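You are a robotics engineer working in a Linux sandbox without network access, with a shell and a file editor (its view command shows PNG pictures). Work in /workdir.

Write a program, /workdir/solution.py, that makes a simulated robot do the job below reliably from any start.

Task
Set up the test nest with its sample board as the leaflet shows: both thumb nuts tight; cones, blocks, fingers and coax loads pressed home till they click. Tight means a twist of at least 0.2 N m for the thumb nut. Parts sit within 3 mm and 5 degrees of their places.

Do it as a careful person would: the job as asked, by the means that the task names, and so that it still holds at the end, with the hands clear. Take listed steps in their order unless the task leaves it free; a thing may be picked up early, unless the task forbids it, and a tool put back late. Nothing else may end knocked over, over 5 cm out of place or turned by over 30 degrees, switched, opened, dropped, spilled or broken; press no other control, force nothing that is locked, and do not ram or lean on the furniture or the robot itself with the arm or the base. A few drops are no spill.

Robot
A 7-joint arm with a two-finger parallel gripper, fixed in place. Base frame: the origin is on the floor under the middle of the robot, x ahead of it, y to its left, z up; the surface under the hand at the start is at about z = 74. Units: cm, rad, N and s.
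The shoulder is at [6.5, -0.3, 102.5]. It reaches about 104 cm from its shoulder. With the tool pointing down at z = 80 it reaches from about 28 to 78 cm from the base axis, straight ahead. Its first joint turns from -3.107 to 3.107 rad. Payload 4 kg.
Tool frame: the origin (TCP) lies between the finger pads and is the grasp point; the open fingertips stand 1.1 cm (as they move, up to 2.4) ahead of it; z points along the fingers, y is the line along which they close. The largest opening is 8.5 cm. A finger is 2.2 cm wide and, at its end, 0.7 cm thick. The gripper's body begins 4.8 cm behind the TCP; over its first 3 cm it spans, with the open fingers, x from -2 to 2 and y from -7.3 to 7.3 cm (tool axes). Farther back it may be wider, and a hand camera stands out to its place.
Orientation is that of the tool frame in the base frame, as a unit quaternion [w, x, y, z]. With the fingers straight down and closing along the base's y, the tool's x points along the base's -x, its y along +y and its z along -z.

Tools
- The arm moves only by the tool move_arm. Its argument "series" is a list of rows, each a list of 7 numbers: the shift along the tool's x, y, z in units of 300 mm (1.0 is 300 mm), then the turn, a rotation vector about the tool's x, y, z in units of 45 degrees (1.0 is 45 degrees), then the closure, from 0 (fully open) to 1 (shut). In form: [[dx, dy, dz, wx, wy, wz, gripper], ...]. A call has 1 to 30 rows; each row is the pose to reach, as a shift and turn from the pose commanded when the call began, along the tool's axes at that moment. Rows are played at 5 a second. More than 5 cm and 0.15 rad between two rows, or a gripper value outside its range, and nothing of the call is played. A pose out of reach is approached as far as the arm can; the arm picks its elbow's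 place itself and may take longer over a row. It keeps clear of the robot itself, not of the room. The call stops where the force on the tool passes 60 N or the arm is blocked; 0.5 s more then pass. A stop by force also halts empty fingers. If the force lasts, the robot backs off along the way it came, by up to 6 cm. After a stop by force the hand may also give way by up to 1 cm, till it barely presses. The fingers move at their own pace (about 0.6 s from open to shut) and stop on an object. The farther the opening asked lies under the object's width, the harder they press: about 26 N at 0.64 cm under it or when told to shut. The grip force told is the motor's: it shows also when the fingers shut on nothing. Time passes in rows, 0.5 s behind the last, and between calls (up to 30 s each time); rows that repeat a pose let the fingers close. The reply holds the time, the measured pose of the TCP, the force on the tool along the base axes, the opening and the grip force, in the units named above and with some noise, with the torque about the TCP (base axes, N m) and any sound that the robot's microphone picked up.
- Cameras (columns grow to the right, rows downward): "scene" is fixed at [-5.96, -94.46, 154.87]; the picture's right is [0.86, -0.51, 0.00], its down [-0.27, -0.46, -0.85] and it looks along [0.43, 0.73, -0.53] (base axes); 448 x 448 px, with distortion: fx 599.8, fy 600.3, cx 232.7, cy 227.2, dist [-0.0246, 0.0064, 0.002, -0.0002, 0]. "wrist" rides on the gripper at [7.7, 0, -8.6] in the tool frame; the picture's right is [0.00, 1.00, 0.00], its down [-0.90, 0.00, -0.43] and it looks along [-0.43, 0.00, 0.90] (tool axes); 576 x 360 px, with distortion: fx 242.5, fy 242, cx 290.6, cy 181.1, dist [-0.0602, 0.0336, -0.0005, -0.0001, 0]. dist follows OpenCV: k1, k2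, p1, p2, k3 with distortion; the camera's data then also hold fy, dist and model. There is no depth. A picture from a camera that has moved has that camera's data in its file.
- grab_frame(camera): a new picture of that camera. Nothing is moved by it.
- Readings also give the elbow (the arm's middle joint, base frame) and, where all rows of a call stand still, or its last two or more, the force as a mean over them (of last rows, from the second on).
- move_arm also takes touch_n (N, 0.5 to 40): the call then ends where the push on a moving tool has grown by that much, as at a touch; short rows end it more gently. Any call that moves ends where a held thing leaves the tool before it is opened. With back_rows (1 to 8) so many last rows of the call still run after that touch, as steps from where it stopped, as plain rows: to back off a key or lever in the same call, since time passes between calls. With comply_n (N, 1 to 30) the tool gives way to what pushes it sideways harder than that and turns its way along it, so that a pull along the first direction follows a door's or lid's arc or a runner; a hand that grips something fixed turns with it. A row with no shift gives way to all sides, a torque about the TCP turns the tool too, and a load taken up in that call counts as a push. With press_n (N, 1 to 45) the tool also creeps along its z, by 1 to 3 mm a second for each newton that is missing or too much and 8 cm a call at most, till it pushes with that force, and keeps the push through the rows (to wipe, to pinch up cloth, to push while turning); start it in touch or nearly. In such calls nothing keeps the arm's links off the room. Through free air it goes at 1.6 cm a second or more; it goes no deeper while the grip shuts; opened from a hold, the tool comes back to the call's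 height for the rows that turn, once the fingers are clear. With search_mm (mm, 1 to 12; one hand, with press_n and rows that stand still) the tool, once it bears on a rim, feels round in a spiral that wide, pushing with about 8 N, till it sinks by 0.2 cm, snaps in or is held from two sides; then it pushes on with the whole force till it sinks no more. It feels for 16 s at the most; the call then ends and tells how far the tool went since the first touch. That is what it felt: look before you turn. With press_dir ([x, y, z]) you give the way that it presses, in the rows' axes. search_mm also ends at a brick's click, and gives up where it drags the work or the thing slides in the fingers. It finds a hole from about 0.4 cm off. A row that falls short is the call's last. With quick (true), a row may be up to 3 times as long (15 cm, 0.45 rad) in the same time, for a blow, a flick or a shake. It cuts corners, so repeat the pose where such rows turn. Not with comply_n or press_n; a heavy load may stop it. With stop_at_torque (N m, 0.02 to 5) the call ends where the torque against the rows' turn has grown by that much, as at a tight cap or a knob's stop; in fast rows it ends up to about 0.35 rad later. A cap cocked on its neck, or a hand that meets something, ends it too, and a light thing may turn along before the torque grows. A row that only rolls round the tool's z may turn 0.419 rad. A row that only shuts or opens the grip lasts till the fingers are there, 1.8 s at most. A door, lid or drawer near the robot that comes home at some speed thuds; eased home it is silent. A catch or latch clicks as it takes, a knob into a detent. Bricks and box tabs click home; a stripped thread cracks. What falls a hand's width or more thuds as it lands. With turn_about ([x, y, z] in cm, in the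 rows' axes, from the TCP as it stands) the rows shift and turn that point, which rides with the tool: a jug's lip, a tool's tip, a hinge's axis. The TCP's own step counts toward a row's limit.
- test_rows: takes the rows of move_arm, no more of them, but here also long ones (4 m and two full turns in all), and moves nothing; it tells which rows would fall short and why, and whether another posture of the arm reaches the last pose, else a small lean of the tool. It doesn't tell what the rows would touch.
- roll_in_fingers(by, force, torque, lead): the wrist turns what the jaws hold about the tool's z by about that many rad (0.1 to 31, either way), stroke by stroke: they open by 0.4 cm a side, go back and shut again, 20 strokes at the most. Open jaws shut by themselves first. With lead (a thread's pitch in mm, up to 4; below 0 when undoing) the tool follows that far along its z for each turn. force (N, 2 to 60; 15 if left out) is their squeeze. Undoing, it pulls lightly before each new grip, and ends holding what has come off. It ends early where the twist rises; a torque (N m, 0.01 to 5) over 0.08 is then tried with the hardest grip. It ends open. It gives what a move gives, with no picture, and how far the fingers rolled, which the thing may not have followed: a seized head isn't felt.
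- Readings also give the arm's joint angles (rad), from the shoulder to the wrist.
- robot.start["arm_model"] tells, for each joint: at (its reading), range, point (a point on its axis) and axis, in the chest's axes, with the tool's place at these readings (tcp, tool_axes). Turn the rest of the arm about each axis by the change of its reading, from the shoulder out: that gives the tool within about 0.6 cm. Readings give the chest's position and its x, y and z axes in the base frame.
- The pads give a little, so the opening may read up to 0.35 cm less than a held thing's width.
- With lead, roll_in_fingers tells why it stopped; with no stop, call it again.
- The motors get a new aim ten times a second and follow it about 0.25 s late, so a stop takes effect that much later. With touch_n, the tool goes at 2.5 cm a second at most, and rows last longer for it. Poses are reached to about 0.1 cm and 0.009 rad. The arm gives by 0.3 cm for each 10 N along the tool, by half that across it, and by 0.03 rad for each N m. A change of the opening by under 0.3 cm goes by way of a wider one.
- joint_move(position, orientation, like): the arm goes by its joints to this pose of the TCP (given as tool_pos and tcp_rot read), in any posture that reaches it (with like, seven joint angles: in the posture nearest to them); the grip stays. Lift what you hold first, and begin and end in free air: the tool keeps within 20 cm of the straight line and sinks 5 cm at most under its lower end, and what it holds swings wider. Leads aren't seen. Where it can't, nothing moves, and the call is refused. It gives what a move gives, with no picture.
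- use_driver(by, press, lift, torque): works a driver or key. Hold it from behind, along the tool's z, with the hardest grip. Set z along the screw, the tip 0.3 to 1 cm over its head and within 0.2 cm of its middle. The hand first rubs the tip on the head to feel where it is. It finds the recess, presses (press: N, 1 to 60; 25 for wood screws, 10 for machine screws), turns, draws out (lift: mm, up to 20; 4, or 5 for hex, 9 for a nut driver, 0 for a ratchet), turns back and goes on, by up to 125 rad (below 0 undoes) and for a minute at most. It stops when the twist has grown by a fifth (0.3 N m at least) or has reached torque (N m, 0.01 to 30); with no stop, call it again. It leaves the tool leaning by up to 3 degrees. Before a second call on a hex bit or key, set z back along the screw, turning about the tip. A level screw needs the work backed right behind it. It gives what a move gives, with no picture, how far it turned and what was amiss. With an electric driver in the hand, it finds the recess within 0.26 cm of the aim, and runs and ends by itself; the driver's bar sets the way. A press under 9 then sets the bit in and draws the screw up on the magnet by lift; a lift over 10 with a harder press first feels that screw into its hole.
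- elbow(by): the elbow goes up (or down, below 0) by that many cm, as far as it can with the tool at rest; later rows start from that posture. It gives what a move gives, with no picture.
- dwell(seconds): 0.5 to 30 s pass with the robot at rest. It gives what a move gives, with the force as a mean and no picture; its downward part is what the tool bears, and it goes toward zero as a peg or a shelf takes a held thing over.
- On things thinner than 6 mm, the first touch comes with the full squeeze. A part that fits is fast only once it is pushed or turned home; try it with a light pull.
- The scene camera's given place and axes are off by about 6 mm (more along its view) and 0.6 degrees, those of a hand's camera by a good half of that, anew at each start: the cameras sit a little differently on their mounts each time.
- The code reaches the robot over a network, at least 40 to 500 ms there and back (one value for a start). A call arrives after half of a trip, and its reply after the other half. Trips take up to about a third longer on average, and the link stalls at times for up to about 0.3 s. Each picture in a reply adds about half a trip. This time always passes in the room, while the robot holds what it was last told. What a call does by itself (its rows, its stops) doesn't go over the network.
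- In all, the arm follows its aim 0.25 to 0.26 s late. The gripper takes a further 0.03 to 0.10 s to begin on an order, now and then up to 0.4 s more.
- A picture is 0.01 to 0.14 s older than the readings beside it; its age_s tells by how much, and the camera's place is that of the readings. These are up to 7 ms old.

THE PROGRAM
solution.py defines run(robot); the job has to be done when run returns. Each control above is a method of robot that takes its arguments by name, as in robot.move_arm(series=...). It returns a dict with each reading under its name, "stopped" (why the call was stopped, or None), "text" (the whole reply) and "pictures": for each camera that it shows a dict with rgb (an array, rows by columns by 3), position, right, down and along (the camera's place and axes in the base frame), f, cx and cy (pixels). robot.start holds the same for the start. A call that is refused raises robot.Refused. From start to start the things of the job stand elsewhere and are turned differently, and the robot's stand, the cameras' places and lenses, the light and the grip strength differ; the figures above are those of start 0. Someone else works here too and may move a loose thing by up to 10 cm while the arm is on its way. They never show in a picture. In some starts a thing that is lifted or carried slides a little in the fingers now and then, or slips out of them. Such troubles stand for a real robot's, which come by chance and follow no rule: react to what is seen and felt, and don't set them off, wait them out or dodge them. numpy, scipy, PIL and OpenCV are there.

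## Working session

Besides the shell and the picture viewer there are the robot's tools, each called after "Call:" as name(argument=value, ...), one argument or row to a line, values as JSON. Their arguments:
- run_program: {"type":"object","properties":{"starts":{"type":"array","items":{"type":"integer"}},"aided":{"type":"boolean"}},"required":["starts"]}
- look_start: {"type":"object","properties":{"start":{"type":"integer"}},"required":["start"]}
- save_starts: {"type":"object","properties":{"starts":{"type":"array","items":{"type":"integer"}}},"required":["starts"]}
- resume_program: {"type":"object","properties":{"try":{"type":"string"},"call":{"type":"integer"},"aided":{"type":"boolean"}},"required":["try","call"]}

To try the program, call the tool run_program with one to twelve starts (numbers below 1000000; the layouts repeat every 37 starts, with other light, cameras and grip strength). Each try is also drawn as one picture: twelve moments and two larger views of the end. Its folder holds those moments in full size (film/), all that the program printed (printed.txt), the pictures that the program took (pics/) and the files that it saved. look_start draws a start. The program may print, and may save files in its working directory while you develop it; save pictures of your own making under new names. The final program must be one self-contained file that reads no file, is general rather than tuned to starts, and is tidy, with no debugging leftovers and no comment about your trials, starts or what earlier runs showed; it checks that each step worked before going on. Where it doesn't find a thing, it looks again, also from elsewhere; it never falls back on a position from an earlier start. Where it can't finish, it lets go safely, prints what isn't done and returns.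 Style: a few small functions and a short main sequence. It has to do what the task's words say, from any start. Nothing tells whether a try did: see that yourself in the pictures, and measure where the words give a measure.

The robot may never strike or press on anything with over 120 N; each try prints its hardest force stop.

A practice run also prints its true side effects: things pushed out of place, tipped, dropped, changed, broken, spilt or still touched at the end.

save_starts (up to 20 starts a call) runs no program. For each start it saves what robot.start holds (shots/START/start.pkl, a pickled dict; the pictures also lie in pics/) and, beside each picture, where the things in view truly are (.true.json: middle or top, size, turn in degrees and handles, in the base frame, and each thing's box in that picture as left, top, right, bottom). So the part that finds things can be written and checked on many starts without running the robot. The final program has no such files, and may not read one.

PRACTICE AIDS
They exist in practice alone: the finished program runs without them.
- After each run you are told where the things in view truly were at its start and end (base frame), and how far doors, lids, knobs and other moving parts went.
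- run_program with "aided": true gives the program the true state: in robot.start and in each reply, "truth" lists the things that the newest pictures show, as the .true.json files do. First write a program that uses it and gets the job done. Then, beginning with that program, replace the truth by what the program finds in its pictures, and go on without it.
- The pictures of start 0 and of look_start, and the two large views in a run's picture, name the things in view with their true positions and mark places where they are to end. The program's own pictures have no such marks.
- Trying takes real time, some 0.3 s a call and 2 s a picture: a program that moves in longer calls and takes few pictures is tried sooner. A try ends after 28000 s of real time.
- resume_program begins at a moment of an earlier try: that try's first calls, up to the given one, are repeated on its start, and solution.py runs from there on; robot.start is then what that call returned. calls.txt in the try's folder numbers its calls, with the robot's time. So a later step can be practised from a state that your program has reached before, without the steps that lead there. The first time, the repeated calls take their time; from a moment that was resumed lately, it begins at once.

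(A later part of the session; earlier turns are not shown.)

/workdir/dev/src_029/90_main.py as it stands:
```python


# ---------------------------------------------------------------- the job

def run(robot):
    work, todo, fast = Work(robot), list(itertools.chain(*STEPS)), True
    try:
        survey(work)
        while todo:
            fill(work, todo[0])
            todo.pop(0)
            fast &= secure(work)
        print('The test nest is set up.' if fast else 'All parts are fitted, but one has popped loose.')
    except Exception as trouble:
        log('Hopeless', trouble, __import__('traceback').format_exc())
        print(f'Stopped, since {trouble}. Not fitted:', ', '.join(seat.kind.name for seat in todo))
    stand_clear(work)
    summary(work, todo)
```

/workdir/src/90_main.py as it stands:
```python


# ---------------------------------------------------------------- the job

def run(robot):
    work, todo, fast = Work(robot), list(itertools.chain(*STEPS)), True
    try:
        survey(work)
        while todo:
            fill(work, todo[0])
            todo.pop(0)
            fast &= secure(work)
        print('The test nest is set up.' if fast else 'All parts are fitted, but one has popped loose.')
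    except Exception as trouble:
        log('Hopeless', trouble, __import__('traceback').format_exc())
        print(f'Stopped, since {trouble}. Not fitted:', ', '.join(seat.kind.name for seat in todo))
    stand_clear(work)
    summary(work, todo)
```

Call:
run_program(
  starts=[137,139,140,142,143,144,145,146,147,168],
)

```text
start 137: the program ran to its end; ended at 1473 s after 597 calls; force stops 0; side effects: none; picture: runs/029_start137/film.png
truly, at the start (base frame, cm): test nest base middle [62.9, 1.5, 79.3], turned -164.0 degrees; sample board middle [43.8, -21.1, 74.8], turned -66.0 degrees; spacer sleeve middle [73.5, 22.7, 76.5], turned 105.0 degrees; spacer sleeve middle [60.8, 23.6, 76.5], turned 13.0 degrees; press plate middle [59.5, -35.5, 76.0], turned -90.0 degrees; guide cone middle [47.0, 33.0, 78.8], turned -90.0 degrees; guide cone middle [47.0, 28.0, 78.8], turned -90.0 degrees; guide cone middle [47.0, 23.0, 78.8], turned -90.0 degrees; guide cone middle [47.0, 18.0, 78.8], turned -90.0 degrees; probe block middle [50.2, 47.3, 75.3], turned -24.0 degrees; probe block middle [40.1, 26.8, 75.3], turned 123.0 degrees; probe block middle [41.7, 6.4, 75.3], turned 137.0 degrees; probe block middle [63.9, 14.2, 75.3], turned 104.0 degrees; thumb nut middle [42.8, -43.4, 74.7], turned -19.0 degrees; thumb nut middle [74.4, -24.1, 74.7], turned -45.0 degrees; push finger middle [49.7, 39.3, 74.7], turned 56.0 degrees
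truly, at the end (base frame, cm): test nest base middle [62.9, 1.5, 79.3], turned -163.0 degrees; sample board middle [63.0, 1.6, 80.7], turned -163.0 degrees; spacer sleeve middle [73.0, 4.5, 79.9], turned 92.0 degrees; spacer sleeve middle [52.9, -1.5, 79.9], turned -17.0 degrees; press plate middle [63.0, 1.6, 82.8], turned 17.0 degrees; guide cone middle [57.4, -2.2, 78.8], turned -133.0 degrees; guide cone middle [69.6, 1.5, 78.8], turned -118.0 degrees; thumb nut middle [73.0, 4.5, 83.9], turned -40.0 degrees; thumb nut middle [52.9, -1.4, 83.9], turned -67.0 degrees; push finger middle [59.1, -0.9, 82.5], turned 61.0 degrees; push finger middle [66.8, 4.1, 82.5], turned 19.0 degrees; push finger middle [67.6, 1.6, 82.5], turned -132.0 degrees; push finger middle [58.4, 1.6, 82.5], turned -43.0 degrees; coax load middle [64.4, 7.2, 78.9], turned 15.0 degrees; coax load middle [58.6, 5.5, 78.9], turned -128.0 degrees; leaflet middle [91.8, 3.3, 87.3], turned -86.0 degrees
The test nest is set up.
left 0  cpu 48 seeks 2 0 []

start 139: the program ran to its end; ended at 1398 s after 587 calls; force stops 0; side effects: none; picture: runs/029_start139/film.png
truly, at the start (base frame, cm): test nest base middle [52.9, 8.4, 79.3], turned -89.0 degrees; sample board middle [46.6, -33.3, 75.4], turned -97.0 degrees; spacer sleeve middle [63.0, 43.1, 76.5], turned -58.0 degrees; spacer sleeve middle [68.4, 14.7, 76.5], turned -40.0 degrees; press plate middle [54.5, -20.5, 76.0], turned -90.0 degrees; guide cone middle [42.0, 48.0, 78.8], turned -90.0 degrees; guide cone middle [42.0, 43.0, 78.8], turned -90.0 degrees; guide cone middle [42.0, 38.0, 78.8], turned -90.0 degrees; guide cone middle [42.0, 33.0, 78.8], turned -90.0 degrees; probe block middle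 [38.7, 24.4, 75.3], turned 153.0 degrees; probe block middle [47.5, 57.0, 75.3], turned 173.0 degrees; probe block middle [47.4, 24.4, 75.3], turned 80.0 degrees; probe block middle [62.9, 48.4, 75.3], turned -47.0 degrees; thumb nut middle [37.8, 13.5, 74.7], turned 161.0 degrees; thumb nut middle [61.7, -17.2, 74.7], turned 113.0 degrees; push finger middle [56.0, 27.8, 74.7], turned -28.0 degrees
truly, at the end (base frame, cm): test nest base middle [52.9, 8.3, 79.3], turned -89.0 degrees; sample board middle [53.0, 8.3, 80.7], turned -89.0 degrees; spacer sleeve middle [52.7, 18.8, 79.9], turned -72.0 degrees; press plate middle [52.9, 8.4, 82.8], turned -89.0 degrees; guide cone middle [51.0, 1.9, 78.8], turned -111.0 degrees; guide cone middle [50.8, 14.7, 78.8], turned -119.0 degrees; thumb nut middle [52.7, 18.8, 83.9], turned 151.0 degrees; thumb nut middle [53.1, -2.2, 83.9], turned 88.0 degrees; push finger middle [51.5, 12.8, 82.5], turned -58.0 degrees; push finger middle [54.2, 4.0, 82.5], turned -174.0 degrees; push finger middle [51.6, 4.0, 82.5], turned -22.0 degrees; push finger middle [54.1, 12.8, 82.5], turned -159.0 degrees; coax load middle [47.9, 11.2, 78.9], turned 92.0 degrees; coax load middle [48.0, 5.2, 78.9], turned 24.0 degrees; leaflet middle [86.3, -1.6, 87.3], turned -84.0 degrees
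The test nest is set up.
left 0  cpu 43 seeks 2 1 ['MISHAP the arm was stopped on its way (the held thing left the tool; t']

start 140: the program ran to its end; ended at 1438 s after 676 calls; force stops 0; side effects: none; picture: runs/029_start140/film.png
truly, at the start (base frame, cm): test nest base middle [53.7, 5.8, 79.3], turned -4.0 degrees; sample board middle [49.7, -28.9, 76.0], turned 90.0 degrees; spacer sleeve middle [67.0, 36.4, 76.5], turned 87.0 degrees; spacer sleeve middle [43.6, 18.8, 76.5], turned 167.0 degrees; press plate middle [59.5, -25.5, 76.0], turned -90.0 degrees; guide cone middle [47.0, 43.0, 78.8], turned -90.0 degrees; guide cone middle [47.0, 38.0, 78.8], turned -90.0 degrees; guide cone middle [47.0, 33.0, 78.8], turned -90.0 degrees; guide cone middle [47.0, 28.0, 78.8], turned -90.0 degrees; probe block middle [62.9, 43.3, 75.3], turned -20.0 degrees; probe block middle [73.1, 9.5, 75.3], turned 16.0 degrees; probe block middle [66.3, -11.4, 75.3], turned -38.0 degrees; probe block middle [45.2, 55.3, 75.3], turned 110.0 degrees; thumb nut middle [85.2, -33.4, 74.7], turned 92.0 degrees; thumb nut middle [79.8, -40.0, 74.7], turned 55.0 degrees; push finger middle [67.1, 20.4, 74.7], turned 7.0 degrees
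truly, at the end (base frame, cm): test nest base middle [53.7, 5.8, 79.3], turned -3.0 degrees; sample board middle [53.7, 5.7, 80.7], turned -3.0 degrees; spacer sleeve middle [64.2, 5.2, 79.9], turned 63.0 degrees; spacer sleeve middle [43.3, 6.4, 79.9], turned 149.0 degrees; press plate middle [53.8, 5.8, 82.8], turned -3.0 degrees; guide cone middle [47.2, 4.2, 78.8], turned -123.0 degrees; guide cone middle [60.0, 3.4, 78.8], turned -124.0 degrees; thumb nut middle [43.2, 6.4, 83.9], turned 98.0 degrees; thumb nut middle [64.2, 5.2, 83.9], turned 144.0 degrees; push finger middle [49.3, 4.8, 82.5], turned -79.0 degrees; push finger middle [58.1, 4.3, 82.5], turned 92.0 degrees; push finger middle [49.4, 7.4, 82.5], turned -168.0 degrees; push finger middle [58.2, 6.9, 82.5], turned -109.0 degrees; coax load middle [50.4, 1.0, 78.9], turned -28.0 degrees; coax load middle [56.4, 0.6, 78.9], turned 55.0 degrees; leaflet middle [90.9, 7.9, 87.3], turned -76.0 degrees
The test nest is set up.
left 0  cpu 47 seeks 4 1 ['MISHAP the arm was stopped on its way (stopped in row 7: the held thin']

start 142: the program ran to its end; ended at 1369 s after 571 calls; force stops 0; side effects: none; picture: runs/029_start142/film.png
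truly, at the start (base frame, cm): test nest base middle [52.2, 2.0, 79.3], turned 177.0 degrees; sample board middle [36.9, -19.9, 76.2], turned -129.0 degrees; spacer sleeve middle [31.3, 35.6, 76.5], turned 81.0 degrees; spacer sleeve middle [58.8, 25.1, 76.5], turned 66.0 degrees; press plate middle [49.5, -25.5, 76.0], turned -90.0 degrees; guide cone middle [37.0, 43.0, 78.8], turned -90.0 degrees; guide cone middle [37.0, 38.0, 78.8], turned -90.0 degrees; guide cone middle [37.0, 33.0, 78.8], turned -90.0 degrees; guide cone middle [37.0, 28.0, 78.8], turned -90.0 degrees; probe block middle [29.7, 22.5, 75.3], turned -21.0 degrees; probe block middle [40.9, 16.6, 75.3], turned -45.0 degrees; probe block middle [72.5, 42.7, 75.3], turned 173.0 degrees; probe block middle [56.0, 43.6, 75.3], turned 90.0 degrees; thumb nut middle [40.0, -40.5, 74.7], turned -59.0 degrees; thumb nut middle [59.7, -19.4, 74.7], turned 143.0 degrees; push finger middle [49.8, 42.0, 74.7], turned -4.0 degrees
truly, at the end (base frame, cm): test nest base middle [52.2, 2.0, 79.3], turned 177.0 degrees; sample board middle [52.3, 2.0, 80.7], turned 178.0 degrees; spacer sleeve middle [41.8, 2.5, 79.9], turned 48.0 degrees; spacer sleeve middle [62.7, 1.5, 79.9], turned 48.0 degrees; press plate middle [52.3, 2.0, 82.8], turned -3.0 degrees; guide cone middle [58.7, 3.7, 78.8], turned -117.0 degrees; guide cone middle [45.8, 0.3, 78.8], turned -138.0 degrees; guide cone middle [58.5, -0.3, 78.8], turned -137.0 degrees; guide cone middle [45.9, 4.3, 78.8], turned -123.0 degrees; probe block middle [56.0, 1.9, 78.7], turned -3.0 degrees; probe block middle [53.5, 2.0, 78.7], turned -3.0 degrees; probe block middle [51.0, 2.1, 78.7], turned 177.0 degrees; probe block middle [48.5, 2.2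, 78.7], turned -2.0 degrees; thumb nut middle [62.7, 1.6, 83.9], turned -26.0 degrees; thumb nut middle [41.8, 2.5, 83.9], turned 148.0 degrees; push finger middle [48.0, 3.5, 82.5], turned -35.0 degrees
The test nest is set up.
left 0  cpu 38 seeks 0 0 []

start 143: the program ran to its end; ended at 1462 s after 645 calls; force stops 0; side effects: none; picture: runs/029_start143/film.png
truly, at the start (base frame, cm): test nest base middle [48.8, 21.5, 79.3], turned -38.0 degrees; sample board middle [36.8, -3.4, 75.9], turned -131.0 degrees; spacer sleeve middle [58.8, 57.6, 76.5], turned 111.0 degrees; spacer sleeve middle [57.3, 43.2, 76.5], turned 114.0 degrees; press plate middle [49.5, -10.5, 76.0], turned -90.0 degrees; guide cone middle [37.0, 58.0, 78.8], turned -90.0 degrees; guide cone middle [37.0, 53.0, 78.8], turned -90.0 degrees; guide cone middle [37.0, 48.0, 78.8], turned -90.0 degrees; guide cone middle [37.0, 43.0, 78.8], turned -90.0 degrees; probe block middle [53.6, 58.3, 75.3], turned 102.0 degrees; probe block middle [65.4, 62.0, 75.3], turned -63.0 degrees; probe block middle [31.4, 47.8, 75.3], turned 99.0 degrees; probe block middle [32.1, 41.8, 75.3], turned -42.0 degrees; thumb nut middle [63.7, -1.0, 74.7], turned -123.0 degrees; thumb nut middle [40.1, -24.5, 74.7], turned 141.0 degrees; push finger middle [74.4, 55.6, 74.7], turned 177.0 degrees
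truly, at the end (base frame, cm): test nest base middle [48.8, 21.5, 79.3], turned -38.0 degrees; sample board middle [48.8, 21.5, 80.7], turned -39.0 degrees; spacer sleeve middle [40.6, 28.0, 79.9], turned 105.0 degrees; press plate middle [48.9, 21.5, 82.8], turned -38.0 degrees; guide cone middle [45.1, 27.0, 78.8], turned -113.0 degrees; thumb nut middle [40.6, 28.0, 83.9], turned -112.0 degrees; thumb nut middle [57.1, 15.0, 83.9], turned 167.0 degrees; push finger middle [51.5, 17.7, 82.5], turned -114.0 degrees; push finger middle [46.2, 25.2, 82.5], turned -160.0 degrees; push finger middle [44.6, 23.2, 82.5], turned -164.0 degrees; push finger middle [53.1, 19.8, 82.5], turned -83.0 degrees; coax load middle [48.1, 15.7, 78.9], turned -61.0 degrees; coax load middle [43.4, 19.4, 78.9], turned 74.0 degrees; leaflet middle [82.4, 25.6, 87.3], turned -91.0 degrees
The test nest is set up.
left 0  cpu 59 seeks 4 0 []

start 144: the program ran to its end; ended at 1299 s after 571 calls; force stops 0; side effects: none; picture: runs/029_start144/film.png
truly, at the start (base frame, cm): test nest base middle [59.2, -5.5, 79.3], turned -90.0 degrees; sample board middle [41.9, -39.5, 76.1], turned -72.0 degrees; spacer sleeve middle [64.7, 14.9, 76.5], turned -45.0 degrees; spacer sleeve middle [55.6, 23.0, 76.5], turned 74.0 degrees; press plate middle [54.5, -35.5, 76.0], turned -90.0 degrees; guide cone middle [42.0, 33.0, 78.8], turned -90.0 degrees; guide cone middle [42.0, 28.0, 78.8], turned -90.0 degrees; guide cone middle [42.0, 23.0, 78.8], turned -90.0 degrees; guide cone middle [42.0, 18.0, 78.8], turned -90.0 degrees; probe block middle [39.8, 7.7, 75.3], turned -34.0 degrees; probe block middle [53.3, 29.4, 75.3], turned 47.0 degrees; probe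 block middle [49.2, 41.8, 75.3], turned 57.0 degrees; probe block middle [61.3, 32.2, 75.3], turned -176.0 degrees; thumb nut middle [72.8, -1.2, 74.7], turned 164.0 degrees; thumb nut middle [39.8, -23.1, 74.7], turned 116.0 degrees; push finger middle [36.0, 31.9, 74.7], turned -162.0 degrees
truly, at the end (base frame, cm): test nest base middle [59.2, -5.6, 79.3], turned -91.0 degrees; sample board middle [59.2, -5.6, 80.7], turned -90.0 degrees; spacer sleeve middle [59.1, -16.1, 79.9], turned -76.0 degrees; spacer sleeve middle [59.3, 4.9, 79.9], turned 58.0 degrees; press plate middle [59.2, -5.6, 82.8], turned -90.0 degrees; guide cone middle [57.3, 0.9, 78.8], turned -136.0 degrees; guide cone middle [57.1, -11.9, 78.8], turned -135.0 degrees; thumb nut middle [59.1, -16.1, 83.9], turned 117.0 degrees; thumb nut middle [59.3, 4.9, 83.9], turned 130.0 degrees; push finger middle [60.5, -10.0, 82.5], turned 180.0 degrees; push finger middle [57.9, -10.0, 82.5], turned 134.0 degrees; push finger middle [57.9, -1.2, 82.5], turned 166.0 degrees; push finger middle [60.5, -1.2, 82.5], turned -17.0 degrees; coax load middle [54.2, -8.5, 78.9], turned 112.0 degrees; coax load middle [54.2, -2.5, 78.9], turned -23.0 degrees; leaflet middle [88.6, -6.8, 87.3], turned -84.0 degrees
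The test nest is set up.
left 0  cpu 40 seeks 0 0 []

start 145: the program ran to its end; ended at 1675 s after 714 calls; force stops 0; side effects: none; picture: runs/029_start145/film.png
truly, at the start (base frame, cm): test nest base middle [61.9, 6.3, 79.3], turned 85.0 degrees; sample board middle [50.8, -31.8, 76.1], turned 81.0 degrees; spacer sleeve middle [59.0, 51.3, 76.5], turned 62.0 degrees; spacer sleeve middle [88.2, 26.3, 76.5], turned -102.0 degrees; press plate middle [59.5, -25.5, 76.0], turned -90.0 degrees; guide cone middle [47.0, 43.0, 78.8], turned -90.0 degrees; guide cone middle [47.0, 38.0, 78.8], turned -90.0 degrees; guide cone middle [47.0, 33.0, 78.8], turned -90.0 degrees; guide cone middle [47.0, 28.0, 78.8], turned -90.0 degrees; probe block middle [51.4, 8.9, 75.3], turned -158.0 degrees; probe block middle [60.0, 31.1, 75.3], turned -75.0 degrees; probe block middle [42.8, 12.8, 75.3], turned 59.0 degrees; probe block middle [51.1, 50.1, 75.3], turned 71.0 degrees; thumb nut middle [45.3, 7.0, 74.7], turned -76.0 degrees; thumb nut middle [78.0, -2.6, 74.7], turned 94.0 degrees; push finger middle [77.1, 36.3, 74.7], turned -140.0 degrees
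truly, at the end (base frame, cm): test nest base middle [61.9, 6.3, 79.3], turned 85.0 degrees; sample board middle [61.9, 6.3, 80.7], turned 85.0 degrees; spacer sleeve middle [61.0, -4.2, 79.9], turned 15.0 degrees; press plate middle [61.9, 6.3, 82.8], turned -95.0 degrees; guide cone middle [60.5, 12.8, 78.8], turned -125.0 degrees; guide cone middle [59.3, 0.1, 78.8], turned -125.0 degrees; thumb nut middle [61.0, -4.2, 83.9], turned -120.0 degrees; thumb nut middle [63.4, -14.0, 75.3], turned -57.0 degrees; push finger middle [43.4, 18.7, 74.7], turned 158.0 degrees; push finger middle [74.5, 24.8, 74.7], turned 96.0 degrees; coax load middle [79.7, -24.9, 75.2], turned -149.0 degrees; coax load middle [72.5, -9.8, 75.2], turned -170.0 degrees
Stopped, since no nut is to be seen. Not fitted: nut, finger, finger, finger, finger, load, load
left 7 nut cpu 299 seeks 18 4 ['MISHAP the nest has been moved t=287.2 [57.16  8.41 95.33] 1.38', 'MISHAP the plate did not go home t=880.7 [62.23  6.65 88.99] 0.00', 'MISHAP the nut did not go home t=1022.7 [61.62 -4.25 90.15] 3.49'] ^^^^^^^^^^^^^
  File "solution.py", line 1523, in loose
    raise Hopeless(f'no {kind.name} is to be seen')
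<run_path>.Hopeless: no nut is to be seen

start 146: the program ran to its end; ended at 2184 s after 1010 calls; force stops 0; side effects: none; picture: runs/029_start146/film.png
truly, at the start (base frame, cm): test nest base middle [45.8, -2.5, 79.3], turned -153.0 degrees; sample board middle [36.2, -25.5, 76.2], turned -93.0 degrees; spacer sleeve middle [59.5, 45.6, 76.5], turned -27.0 degrees; spacer sleeve middle [51.7, 35.6, 76.5], turned -148.0 degrees; press plate middle [49.5, -30.5, 76.0], turned -90.0 degrees; guide cone middle [37.0, 38.0, 78.8], turned -90.0 degrees; guide cone middle [37.0, 33.0, 78.8], turned -90.0 degrees; guide cone middle [37.0, 28.0, 78.8], turned -90.0 degrees; guide cone middle [37.0, 23.0, 78.8], turned -90.0 degrees; probe block middle [68.3, 11.0, 75.3], turned 167.0 degrees; probe block middle [45.4, 12.5, 75.3], turned -110.0 degrees; probe block middle [54.5, 23.3, 75.3], turned 98.0 degrees; probe block middle [53.2, 30.0, 75.3], turned 152.0 degrees; thumb nut middle [57.2, -45.9, 74.7], turned 161.0 degrees; thumb nut middle [59.6, -33.9, 74.7], turned -14.0 degrees; push finger middle [60.8, 19.6, 74.7], turned 88.0 degrees
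truly, at the end (base frame, cm): test nest base middle [45.9, -2.5, 79.3], turned -153.0 degrees; sample board middle [45.9, -2.6, 80.7], turned -153.0 degrees; spacer sleeve middle [36.6, -7.4, 79.9], turned -73.0 degrees; spacer sleeve middle [55.2, 2.2, 79.9], turned 180.0 degrees; press plate middle [45.8, -2.5, 82.8], turned -153.0 degrees; guide cone middle [52.5, -1.4, 78.8], turned -138.0 degrees; guide cone middle [41.1, -7.3, 78.8], turned -153.0 degrees; thumb nut middle [55.2, 2.2, 83.9], turned 178.0 degrees; thumb nut middle [36.5, -7.3, 83.9], turned -12.0 degrees; push finger middle [60.8, 19.6, 74.7], turned 88.0 degrees; push finger middle [41.3, -3.4, 82.5], turned -153.0 degrees; push finger middle [29.0, 18.2, 74.7], turned -68.0 degrees; push finger middle [40.4, 46.0, 74.7], turned -72.0 degrees; coax load middle [62.9, -7.6, 75.2], turned -140.0 degrees; coax load middle [61.1, -38.0, 75.2], turned 90.0 degrees
Stopped, since the finger could not be fitted. Not fitted: finger, finger, finger, finger, load, load
left 6 finger cpu 67 seeks 4 18 ['MISHAP the arm was stopped on its way (stopped in row 3: the held thin', 'MISHAP the finger did not go home t=1041.8 [41.25 -3.34 89.96] 0.02', 'MISHAP the finger did not go home t=1104.3 [41.3  -3.4  89.96] 0.00'] "solution.py", line 1709, in fill
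    raise Hopeless(f'the {seat.kind.name} could not be fitted')
<run_path>.Hopeless: the finger could not be fitted

start 147: the program ran to its end; ended at 1427 s after 605 calls; force stops 0; side effects: none; picture: runs/029_start147/film.png
truly, at the start (base frame, cm): test nest base middle [47.0, 3.0, 79.3], turned 169.0 degrees; sample board middle [35.6, -21.7, 76.0], turned -135.0 degrees; spacer sleeve middle [42.1, 18.4, 76.5], turned 97.0 degrees; spacer sleeve middle [69.7, 23.6, 76.5], turned 33.0 degrees; press plate middle [49.5, -25.5, 76.0], turned -90.0 degrees; guide cone middle [37.0, 43.0, 78.8], turned -90.0 degrees; guide cone middle [37.0, 38.0, 78.8], turned -90.0 degrees; guide cone middle [37.0, 33.0, 78.8], turned -90.0 degrees; guide cone middle [37.0, 28.0, 78.8], turned -90.0 degrees; probe block middle [51.3, 41.7, 75.3], turned -154.0 degrees; probe block middle [42.5, 54.1, 75.3], turned 177.0 degrees; probe block middle [50.7, 16.3, 75.3], turned 68.0 degrees; probe block middle [59.2, 39.0, 75.3], turned -54.0 degrees; thumb nut middle [48.8, -9.7, 74.7], turned -48.0 degrees; thumb nut middle [77.7, -34.0, 74.7], turned -13.0 degrees; push finger middle [71.3, 37.4, 74.7], turned -39.0 degrees
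truly, at the end (base frame, cm): test nest base middle [47.0, 3.0, 79.3], turned 169.0 degrees; sample board middle [47.0, 3.0, 80.7], turned 169.0 degrees; spacer sleeve middle [57.3, 1.0, 79.9], turned 70.0 degrees; spacer sleeve middle [36.7, 5.0, 79.9], turned -39.0 degrees; press plate middle [47.0, 3.0, 82.8], turned -11.0 degrees; guide cone middle [41.1, 6.2, 78.8], turned -132.0 degrees; guide cone middle [53.7, 3.7, 78.8], turned -131.0 degrees; guide cone middle [40.3, 2.3, 78.8], turned -131.0 degrees; guide cone middle [52.9, -0.2, 78.8], turned -131.0 degrees; thumb nut middle [57.3, 0.9, 83.9], turned -54.0 degrees; thumb nut middle [36.7, 5.0, 83.9], turned 1.0 degrees; push finger middle [42.4, 2.6, 82.5], turned -180.0 degrees; push finger middle [51.5, 3.4, 82.5], turned -151.0 degrees; push finger middle [42.9, 5.1, 82.5], turned -13.0 degrees; push finger middle [51.0, 0.9, 82.5], turned 153.0 degrees; coax load middle [50.9, 7.3, 78.9], turned -141.0 degrees
The test nest is set up.
left 0  cpu 57 seeks 4 0 []

start 168: the program ran to its end; ended at 1414 s after 579 calls; force stops 0; side effects: none; picture: runs/029_start168/film.png
truly, at the start (base frame, cm): test nest base middle [56.2, 6.8, 79.3], turned -88.0 degrees; sample board middle [64.9, -38.6, 74.6], turned -24.0 degrees; spacer sleeve middle [67.7, 20.7, 76.5], turned 21.0 degrees; spacer sleeve middle [45.2, 18.4, 76.5], turned -55.0 degrees; press plate middle [49.5, -20.5, 76.0], turned -90.0 degrees; guide cone middle [37.0, 48.0, 78.8], turned -90.0 degrees; guide cone middle [37.0, 43.0, 78.8], turned -90.0 degrees; guide cone middle [37.0, 38.0, 78.8], turned -90.0 degrees; guide cone middle [37.0, 33.0, 78.8], turned -90.0 degrees; probe block middle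 [54.0, 41.4, 75.3], turned 104.0 degrees; probe block middle [48.6, 30.5, 75.3], turned -103.0 degrees; probe block middle [64.6, 29.3, 75.3], turned -19.0 degrees; probe block middle [67.3, 55.1, 75.3], turned -8.0 degrees; thumb nut middle [67.9, 8.8, 74.7], turned 144.0 degrees; thumb nut middle [45.0, 2.8, 74.7], turned 120.0 degrees; push finger middle [42.0, 42.9, 76.7], turned -75.0 degrees
truly, at the end (base frame, cm): test nest base middle [56.3, 6.8, 79.3], turned -88.0 degrees; sample board middle [56.3, 6.8, 80.7], turned -89.0 degrees; spacer sleeve middle [56.6, -3.7, 79.9], turned -83.0 degrees; press plate middle [56.3, 6.8, 82.8], turned -89.0 degrees; guide cone middle [54.1, 13.1, 78.8], turned -134.0 degrees; guide cone middle [54.4, 0.3, 78.8], turned -133.0 degrees; thumb nut middle [56.5, -3.7, 83.9], turned 103.0 degrees; thumb nut middle [56.0, 17.3, 83.9], turned 102.0 degrees; push finger middle [55.1, 2.4, 82.5], turned -119.0 degrees; push finger middle [57.5, 11.3, 82.5], turned -104.0 degrees; push finger middle [57.7, 2.5, 82.5], turned -44.0 degrees; push finger middle [54.9, 11.2, 82.5], turned -76.0 degrees; coax load middle [51.3, 3.6, 78.9], turned -36.0 degrees; coax load middle [51.2, 9.6, 78.9], turned -130.0 degrees; leaflet middle [83.4, 2.2, 87.3], turned -86.0 degrees
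The test nest is set up.
left 0  cpu 39 seeks 2 0 []
```

```bash
cd /workdir; grep -v "^  \[" runs/029_start145/log.txt | cut -c1-250 | awk '/^plate/{p=1} p' | head -75; echo ....; grep -v "^  \[" runs/029_start145/log.txt | cut -c1-250 | grep -B8 -A8 "nest has been moved"
```

```text
plate direct 0.64 0.00 pitch 0.00 t=836.5 108.53
  see plate 1 0.60 [0.19 0.1  0.  ] 0.02
  see plate 1 0.51 [-0.02 -0.    0.  ] 0.01
  gripped 4.98 5.02 [ 0. -0.  0.] [0.9 0.9 0. ]
  hold 0.24 33.10 [ 0.26  0.13 -0.65] [-0.07  0.39  0.16] 4.98
  see base 1 0.73 [-0.03  0.21 -0.  ] 0.25
  bear [0.07 0.01 2.28] [-0.8  0.3  3.8] 4.98 []
  search [-0.27 -0.38  0.76] [ 0.1 -1.6  0.1] 4.98 ['the tool went since the first touch: [-0.34, -0.4, -1.51]', 'stopped in row 8: it sank and bears again, or is held from two sides; the commanded pose is now the measured o']
  top [0.06 0.02 0.76] [-0.9 -1.5  5. ] False
MISHAP the plate did not go home t=880.7 [62.23  6.65 88.99] 0.00
plate direct 0.60 0.00 pitch 0.00 t=882.2 108.95
  see plate 3 0.53 [0.09 0.04 0.81] 1.29
plate direct 0.54 0.00 pitch 0.00 t=903.4 109.33
  see plate 3 0.52 [-0.02 -0.   -0.02] 0.96
  see plate 1 0.60 [ 0.02  0.13 -0.  ] 0.00
  gripped 5.04 5.02 [-0.   -0.15  0.  ] [-4.8 -0.7  1. ]
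  hold 0.28 11.41 [ 0.02  0.19 -0.1 ] [-0.05 -0.75  0.71] 5.04
  see base 1 0.60 [-0.02 -0.05 -0.  ] 0.24
  bear [0.08 0.01 2.32] [-0.3 -0.1  3.7] 5.04 []
  search [-0.3   0.12  0.07] [-0.1  1.1  1.1] 5.04 ['the tool went since the first touch: [-0.36, 0.12, -2.24]', 'stopped in row 8: it sank and bears again, or is held from two sides; the commanded pose is now the measured o']
nut staging 0.44 0.00 up 1.00 1.00 t=949.8 110.89
  see nut 1 0.74 [ 0.1  -0.04 -0.  ] 0.00
  see nut 1 0.66 [-0.01 -0.03 -0.  ] 0.00
  gripped 2.75 2.76 [-0.   -0.04  0.  ] [0.4 0.4 0.2]
  hold 0.35 2.41 [-0.11  0.1   0.1 ] [0.17 1.26 0.04] 2.75
  put [ 0.02 -0.04 -0.02] [0.3 0.8 3.4]
nut direct 0.73 0.00 pitch 0.00 t=975.4 111.51
  see nut 1 0.82 [-0.17 -0.32 -0.  ] 0.01
  see nut 1 0.75 [-0.01  0.02 -0.  ] 0.00
  gripped 2.75 2.76 [-0.   -0.03  0.  ] [ 1.1 -0.7  1.8]
  hold 0.48 4.58 [-0.18  0.21  0.27] [0.17 0.72 0.01] 2.75
  see base 1 0.71 [ 0.11 -0.51  0.  ] 0.05
  bear [0.08 0.01 1.19] [-1.3 -0.2  5.2] 2.75 []
  roll [-0.06 -0.03  0.81] [ 0.2 -0.1 -0.5] 0.03 ['fingers rolled: 3.316', 'strokes: 2', 'stopped: the grip shut on nothing']
MISHAP the nut did not go home t=1022.7 [61.62 -4.25 90.15] 3.49
nut staging 1.22 0.00 up 1.00 1.00 t=1024.4 113.51
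  see nut 3 0.17 [ 0.24 -0.29  0.24] 13.30
  note not there None
  seek nut 3 [(np.float64(0.6310640810697639), array([45.6 ,  7.18, 74.75]), np.float64(1.0), False), (0.47513118842251667, array([ 63.16, -14.38,  75.38]), np.float64(-7.291538531056427e-10), False)] 120.77 ('TRUE', [])
  seek nut 6 [(0.4622620794785606, array([45.61,  7.2 , 74.75]), np.float64(1.0), False), (np.float64(0.48365992136173996), array([68.11, 10.03, 79.83]), np.float64(0.1301192602335992), True)] 136.26 ('TRUE', [])
  seek nut 9 [(0.44181345890898477, array([45.61,  7.2 , 74.75]), np.float64(1.0), False)] 158.27 ('TRUE', [])
  seek nut 21 [(np.float64(0.5376083965878733), array([ 89.69, -21.53,  84.48]), np.float64(0.6958988950207076), True), (np.float64(0.5359879570395942), array([ 98.66, -17.34,  75.36]), np.float64(0.6966137529018194), True), (0.44181345890898477, arr
  seek nut 24 [(np.float64(0.5359879570395942), array([ 98.66, -17.34,  75.36]), np.float64(0.6966137529018194), True), (0.44181345890898477, array([45.61,  7.2 , 74.75]), np.float64(1.0), False), (0.4175450023038712, array([103.67, -48.  ,  75.38]),
  seek nut 24 [(np.float64(0.5359879570395942), array([ 98.66, -17.34,  75.36]), np.float64(0.6966137529018194), True), (0.44181345890898477, array([45.61,  7.2 , 74.75]), np.float64(1.0), False), (0.4175450023038712, array([103.67, -48.  ,  75.38]),
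  seek nut 24 [(np.float64(0.5359879570395942), array([ 98.66, -17.34,  75.36]), np.float64(0.6966137529018194), True), (0.44181345890898477, array([45.61,  7.2 , 74.75]), np.float64(1.0), False), (0.4175450023038712, array([103.67, -48.  ,  75.38]),
  seek nut 38 [(0.44181345890898477, array([45.61,  7.2 , 74.75]), np.float64(1.0), False)] 236.14 ('TRUE', [])
nut direct 0.73 0.00 pitch 0.00 t=1282.3 236.62
  see nut 1 0.74 [ 0.08 -0.36  0.  ] 0.00
  see nut 1 0.76 [ 0.02  0.05 -0.  ] 0.01
  gripped 2.75 2.76 [ 0. -0.  0.] [-0.4 -0.1 -0.1]
  hold 0.35 2.71 [-0.13  0.12  0.16] [0.21 0.63 0.  ] 2.75
  see base 1 0.70 [-0.04 -0.04 -0.  ] 0.02
  bear [ 0.02 -0.05  1.46] [-0.2 -0.6  5. ] 2.75 []
  search [0.07 0.24 0.73] [ 0.  -0.7 -0.3] 2.75 ['the tool went since the first touch: [0.06, 0.27, -0.7]', 'stopped in row 8: it sank and bears again, or is held from two sides; the commanded pose is now the measured o']
  roll [-0.27  0.24  0.45] [ 0.5  0.9 -0.3] 4.18 ['fingers rolled: 15.882', 'strokes: 6']
  roll [-0.25  0.22  0.21] [-0.1  0.  -0.1] 4.18 ['fingers rolled: 15.708', 'strokes: 6']
  roll [-0.27  0.22  0.21] [0.2 0.1 0.7] 4.21 ['fingers rolled: 6.51', 'strokes: 5', 'stopped: the twist at the wrist rose to the torque asked for']
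  top [ 0.04  0.03 -0.  ] [-1.6  0.2  5. ] True
  seek nut 12 [(0.6668664201787318, array([ 63.58, -14.16,  75.38]), np.float64(-1.2247878309394891e-09), False)] 238.99 ('TRUE', [])
  seek nut 15 [(np.float64(0.5332084786888869), array([ 97.82, -20.45,  75.41]), np.float64(-0.35524368985362237), True), (np.float64(0.517699971451158), array([ 63.24, -14.36,  75.92]), np.float64(-0.027738479303586045), True)] 252.65 ('TRUE', [])
  seek nut 15 [(np.float64(0.5332084786888869), array([ 97.82, -20.45,  75.41]), np.float64(-0.35524368985362237), True), (np.float64(0.517699971451158), array([ 63.24, -14.36,  75.92]), np.float64(-0.027738479303586045), True)] 266.15 ('TRUE', [])
  seek nut 29 [(np.float64(0.509077709094087), array([ 63.32, -14.31,  75.63]), np.float64(0.01937089903986342), True), (np.float64(0.4912950653358784), array([102.9 , -48.73,  75.46]), np.float64(0.6129132586778144), True), (np.float64(0.50929926189
  seek nut 30 [] 298.50 ('TRUE', [])
Hopeless no nut is to be seen Traceback (most recent call last):
  File "solution.py", line 1787, in run
    fill(work, todo[0])
    ~~~~^^^^^^^^^^^^^^^
  File "solution.py", line 1703, in fill
    if work.held or fetch(work, seat):
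                    ~~~~~^^^^^^^^^^^^
  File "solution.py", line 1555, in fetch
    goal, things = work.goal(seat), loose(work, seat.kind)
                                    ~~~~~^^^^^^^^^^^^^^^^^
  File "solution.py", line 1523, in loose
    raise Hopeless(f'no {kind.name} is to be seen')
....
cone direct 0.63 0.00 pitch 0.00 t=203.3 30.96
  see cone 1 0.76 [-0.23 -0.44  0.  ] 0.00
  see cone 1 0.72 [ 0.   -0.02 -0.  ] 0.00
  gripped 1.38 1.40 [ 0.   -0.13  0.  ] [ 2.1  2.2 -0.5]
  hold 0.34 3.20 [-0.08  0.03  0.04] [ 0.12 -4.24  0.  ] 1.38
  see base 1 0.28 [-0.35 -0.1  -0.  ] 0.19
  seek base 3 [(0.4714534263003627, array([62.12,  6.09, 79.35]), np.float64(0.9999999999999998), False)] 44.36 ('TRUE', [])
  seek base 6 [(0.4353557959061436, array([62.02,  6.01, 79.35]), np.float64(0.9999999999999981), False)] 64.49 ('TRUE', [])
MISHAP the nest has been moved t=287.2 [57.16  8.41 95.33] 1.38
  hold 0.30 0.59 [-0.02  0.02 -0.01] [ 0.07 -0.11  0.01] 1.38
  see base 1 0.53 [-0.25 -0.11  0.  ] 0.15
  bear [0.12 0.02 0.91] [0.1 0.3 4.6] 1.38 []
  search [0.15 0.46 0.35] [-0.1  0.5  0.6] 1.38 ['the tool went since the first touch: [0.05, 0.44, -0.55]', 'stopped in row 8: it sank and bears again, or is held from two sides; the commanded pose is now the measured o']
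  press 20 [ 0.2   0.34 -0.09] [-7.  -0.8 20.6] 1.38 ['heard: snap']
cone direct 0.61 0.00 pitch 0.00 t=331.1 65.36
  see cone 1 0.77 [-0.08  0.35 -0.  ] 0.00
  see cone 1 0.77 [ 0.    0.01 -0.  ] 0.01
```

```bash
cd /workdir && grep -v "^  \[" runs/029_start146/log.txt | cut -c1-230 | awk '/^finger/{p=1} p' | head -60; grep -n "heard" runs/029_start146/trace.txt | sed -E 's/\| (tcp_rot|moment|joint angles|gripper_force|mean force)[^|]*//g' | cut -c1-160 | tail -12
```

```text
finger staging 0.50 0.00 up -0.00 0.00 t=963.9 37.01
  see finger 1 0.76 [-0.05 -0.04 -0.  ] 0.67
  see finger 1 0.66 [-0.09  0.03 -0.  ] 0.09
  gripped 1.36 1.38 [-0.    0.02  0.  ] [-0.3 -1.1 -0.5]
  hold 0.78 1.15 [-0.    0.04 -0.06] [-0.    0.53  0.12] 1.36
  put [ 0.03  0.07 -0.02] [-0.7  0.   4.4]
finger direct 3.45 0.68 pitch 45.00 t=990.9 37.43
  see finger 1 0.71 [-0.3 -0.2 -0. ] 0.05
  see finger 1 0.68 [ 0.03 -0.07 -0.  ] 0.04
  gripped 1.34 1.38 [ 0.   -0.02  0.  ] [0.  0.6 0.5]
  see plate 1 0.94 [-0.04 -0.    0.  ] 0.06
  hold 0.70 1.25 [-0.1   0.05  0.18] [-0.07  1.99  0.09] 1.34
  bear [0.02 0.07 0.49] [-1.3  0.   5.8] 1.34 []
  press 20 [-1.89  0.13  1.76] [-2.6  0.7 19.8] 0.02 []
  press 32 [-1.86  0.12  1.75] [-5.3  1.9 31.3] 0.02 []
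  press 44 [-1.84  0.13  1.74] [-5.9  1.2 43. ] 0.02 []
  top [-0.    0.03  0.01] [-0.2  0.7  1.7] False
MISHAP the finger did not go home t=1041.8 [41.25 -3.34 89.96] 0.02
finger direct 1.69 0.00 pitch 0.00 t=1043.3 38.30
  see finger 3 0.64 [-0.02 -0.02 -0.18] 1.95
  see finger 1 0.45 [-0.06  0.03  0.  ] 0.43
  gripped 1.33 1.38 [ 0.   -0.05  0.  ] [ 0.3 -0.5  0.4]
  hold 0.66 2.77 [-0.1  -0.02 -0.03] [ 0.18 -2.32  0.01] 1.33
  see plate 1 0.89 [-0. -0.  0.] 0.12
  bear [-0.05  0.07 -0.2 ] [-1.2 -0.9  5.2] 1.33 []
  press 20 [ 0.03  0.04 -0.32] [-4.1 -0.1 19.4] 1.33 []
  press 20 [0.1  0.01 0.97] [-2.5  0.  18.7] 0.00 []
  press 32 [0.12 0.   0.93] [-5.5  0.6 32.5] 0.00 []
  press 44 [ 0.14 -0.01  0.92] [-8.7  0.8 43.6] 0.00 []
  top [-0.05  0.09  0.02] [-2.1  0.1  2.7] False
MISHAP the finger did not go home t=1104.3 [41.3  -3.4  89.96] 0.00
finger direct 1.71 0.00 pitch 0.00 t=1105.9 39.30
  see finger 3 0.58 [ 0.02  0.09 -0.03] 1.09
  see finger 1 0.52 [-0.05 -0.01 -0.  ] 0.08
  gripped 1.33 1.38 [-0.   -0.03  0.  ] [ 1.   0.4 -0.4]
  hold 0.71 0.40 [-0.09  0.01  0.12] [-0.17  0.12  0.  ] 1.33
  see plate 1 0.72 [ 0.   -0.02  0.  ] 0.06
  bear [-0.02  0.08 -0.04] [0.2 0.6 5.1] 1.33 []
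  press 20 [ 0.08  0.02 -0.24] [-3.3  0.9 19.5] 1.33 []
  press 20 [0.16 0.02 1.  ] [-1.7 -0.5 20.4] 0.00 []
  press 32 [0.21 0.02 0.98] [-3.9  0.1 31.7] 0.00 []
  press 44 [0.22 0.02 0.97] [-7.6  0.3 43.6] 0.00 []
  top [-0.    0.06  0.  ] [-0.6 -0.6  2.3] False
MISHAP the finger did not go home t=1172.2 [41.35 -3.45 89.93] 0.00
finger direct 1.71 0.00 pitch 0.00 t=1173.8 40.36
  see finger 3 0.55 [-0.08 -0.01 -0.17] 0.63
  see finger 1 0.76 [-0.08 -0.02  0.  ] 0.11
  gripped 1.36 1.38 [-0.   -0.05 -0.  ] [ 0.8 -0.6 -0.1]
  hold 0.67 0.72 [ 0.    0.01 -0.05] [ 0.09  0.08 -0.  ] 1.36
  see plate 1 0.89 [-0.    0.01  0.  ] 0.04
  bear [-0.08  0.03 -0.18] [-3.   0.4  5.7] 1.36 []
  press 20 [-0.    0.04 -0.31] [-5.4  0.9 18.8] 1.36 []
  press 20 [0.07 0.02 1.01] [-3.1 -1.1 21. ] 0.00 []
  press 32 [0.13 0.05 0.99] [-4.8  0.2 33.1] 0.00 []
  press 44 [0.14 0.04 0.99] [-7.8 -1.1 42.3] 0.00 []
  top [-0.02  0.08  0.01] [ 0.2 -0.8  2.8] False
MISHAP the finger did not go home t=1229.7 [41.33 -3.38 89.83] 0.00
finger direct 1.73 0.00 pitch 0.00 t=1231.0 41.32
  see finger 3 0.63 [-0.02  0.1  -0.01] 1.21
  see finger 1 0.54 [-0.05  0.   -0.  ] 0.14
39:time: 105.5 | tool_pos: [52.46, -1.39, 80.82] | wrist_force: [-5.3, 2.7, 20.3] | grip_width: 1.43 | heard: snap
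56:time: 137.0 | tool_pos: [41.01, -7.27, 80.81] | wrist_force: [-3.4, 0.2, 19.2] | grip_width: 1.37 | heard: snap
71:time: 166.5 | tool_pos: [50.63, 2.17, 80.81] | wrist_force: [-5.9, 0.2, 20.8] | grip_width: 1.4 | heard: snap
86:time: 194.1 | tool_pos: [39.32, -3.64, 80.84] | wrist_force: [-4.0, 1.1, 18.5] | grip_width: 1.42 | heard: snap
100:time: 219.7 | tool_pos: [49.09, -0.86, 80.62] | wrist_force: [-2.7, -0.9, 4.8] | grip_width: 2.83 | heard: snap
115:time: 245.6 | tool_pos: [46.96, -1.95, 80.6] | wrist_force: [0.1, -0.4, 5.0] | grip_width: 2.83 | heard: snap
132:time: 273.3 | tool_pos: [44.76, -3.09, 81.03] | wrist_force: [-2.3, 1.4, 5.8] | grip_width: 2.81 | heard: snap
151:time: 308.4 | tool_pos: [42.49, -4.27, 80.65] | wrist_force: [-0.6, -0.2, 2.3] | grip_width: 2.79 | heard: snap
```

```bash
cd /workdir; ls; ls runs | tail -30; wc -l src/*.py; cat dev/build.sh dev/final.sh
```

```text
dev
pics
runs
shots
solution.py
src
start0
v
027_start112
027_start119
027_start121
027_start123
027_start125
027_start130
027_start131
027_start134
027_start138
027_start141
028_start114
028_start116
028_start118
028_start126
028_start129
028_start132
028_start133
028_start134
028_start135
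028_start136
029_start137
029_start139
029_start140
029_start142
029_start143
029_start144
029_start145
029_start146
029_start147
029_start168
  191 src/10_geometry.py
   35 src/20_models.py
  188 src/30_view.py
   50 src/40_kinematics.py
  310 src/50_finding.py
  109 src/60_arm.py
  340 src/70_planning.py
  191 src/80_job.py
  323 src/85_handling.py
   18 src/90_main.py
 1755 total
#!/bin/bash
# usage: build.sh [runfile]  - development build
cd /workdir; cat src/[1-8]*.py dev/debug.py ${1:-src/90_main.py} > solution.py; python3 -c "exec(open('solution.py').read())" && wc -l solution.py
#!/bin/bash
# final build: no debug lines
cd /workdir; cat src/[1-9]*.py | grep -vE '^\s*(log|keep|trace|state|summary)\(' > ${1:-solution.py}; python3 -c "exec(open('${1:-solution.py}').read())" && wc -l ${1:-solution.py}
```

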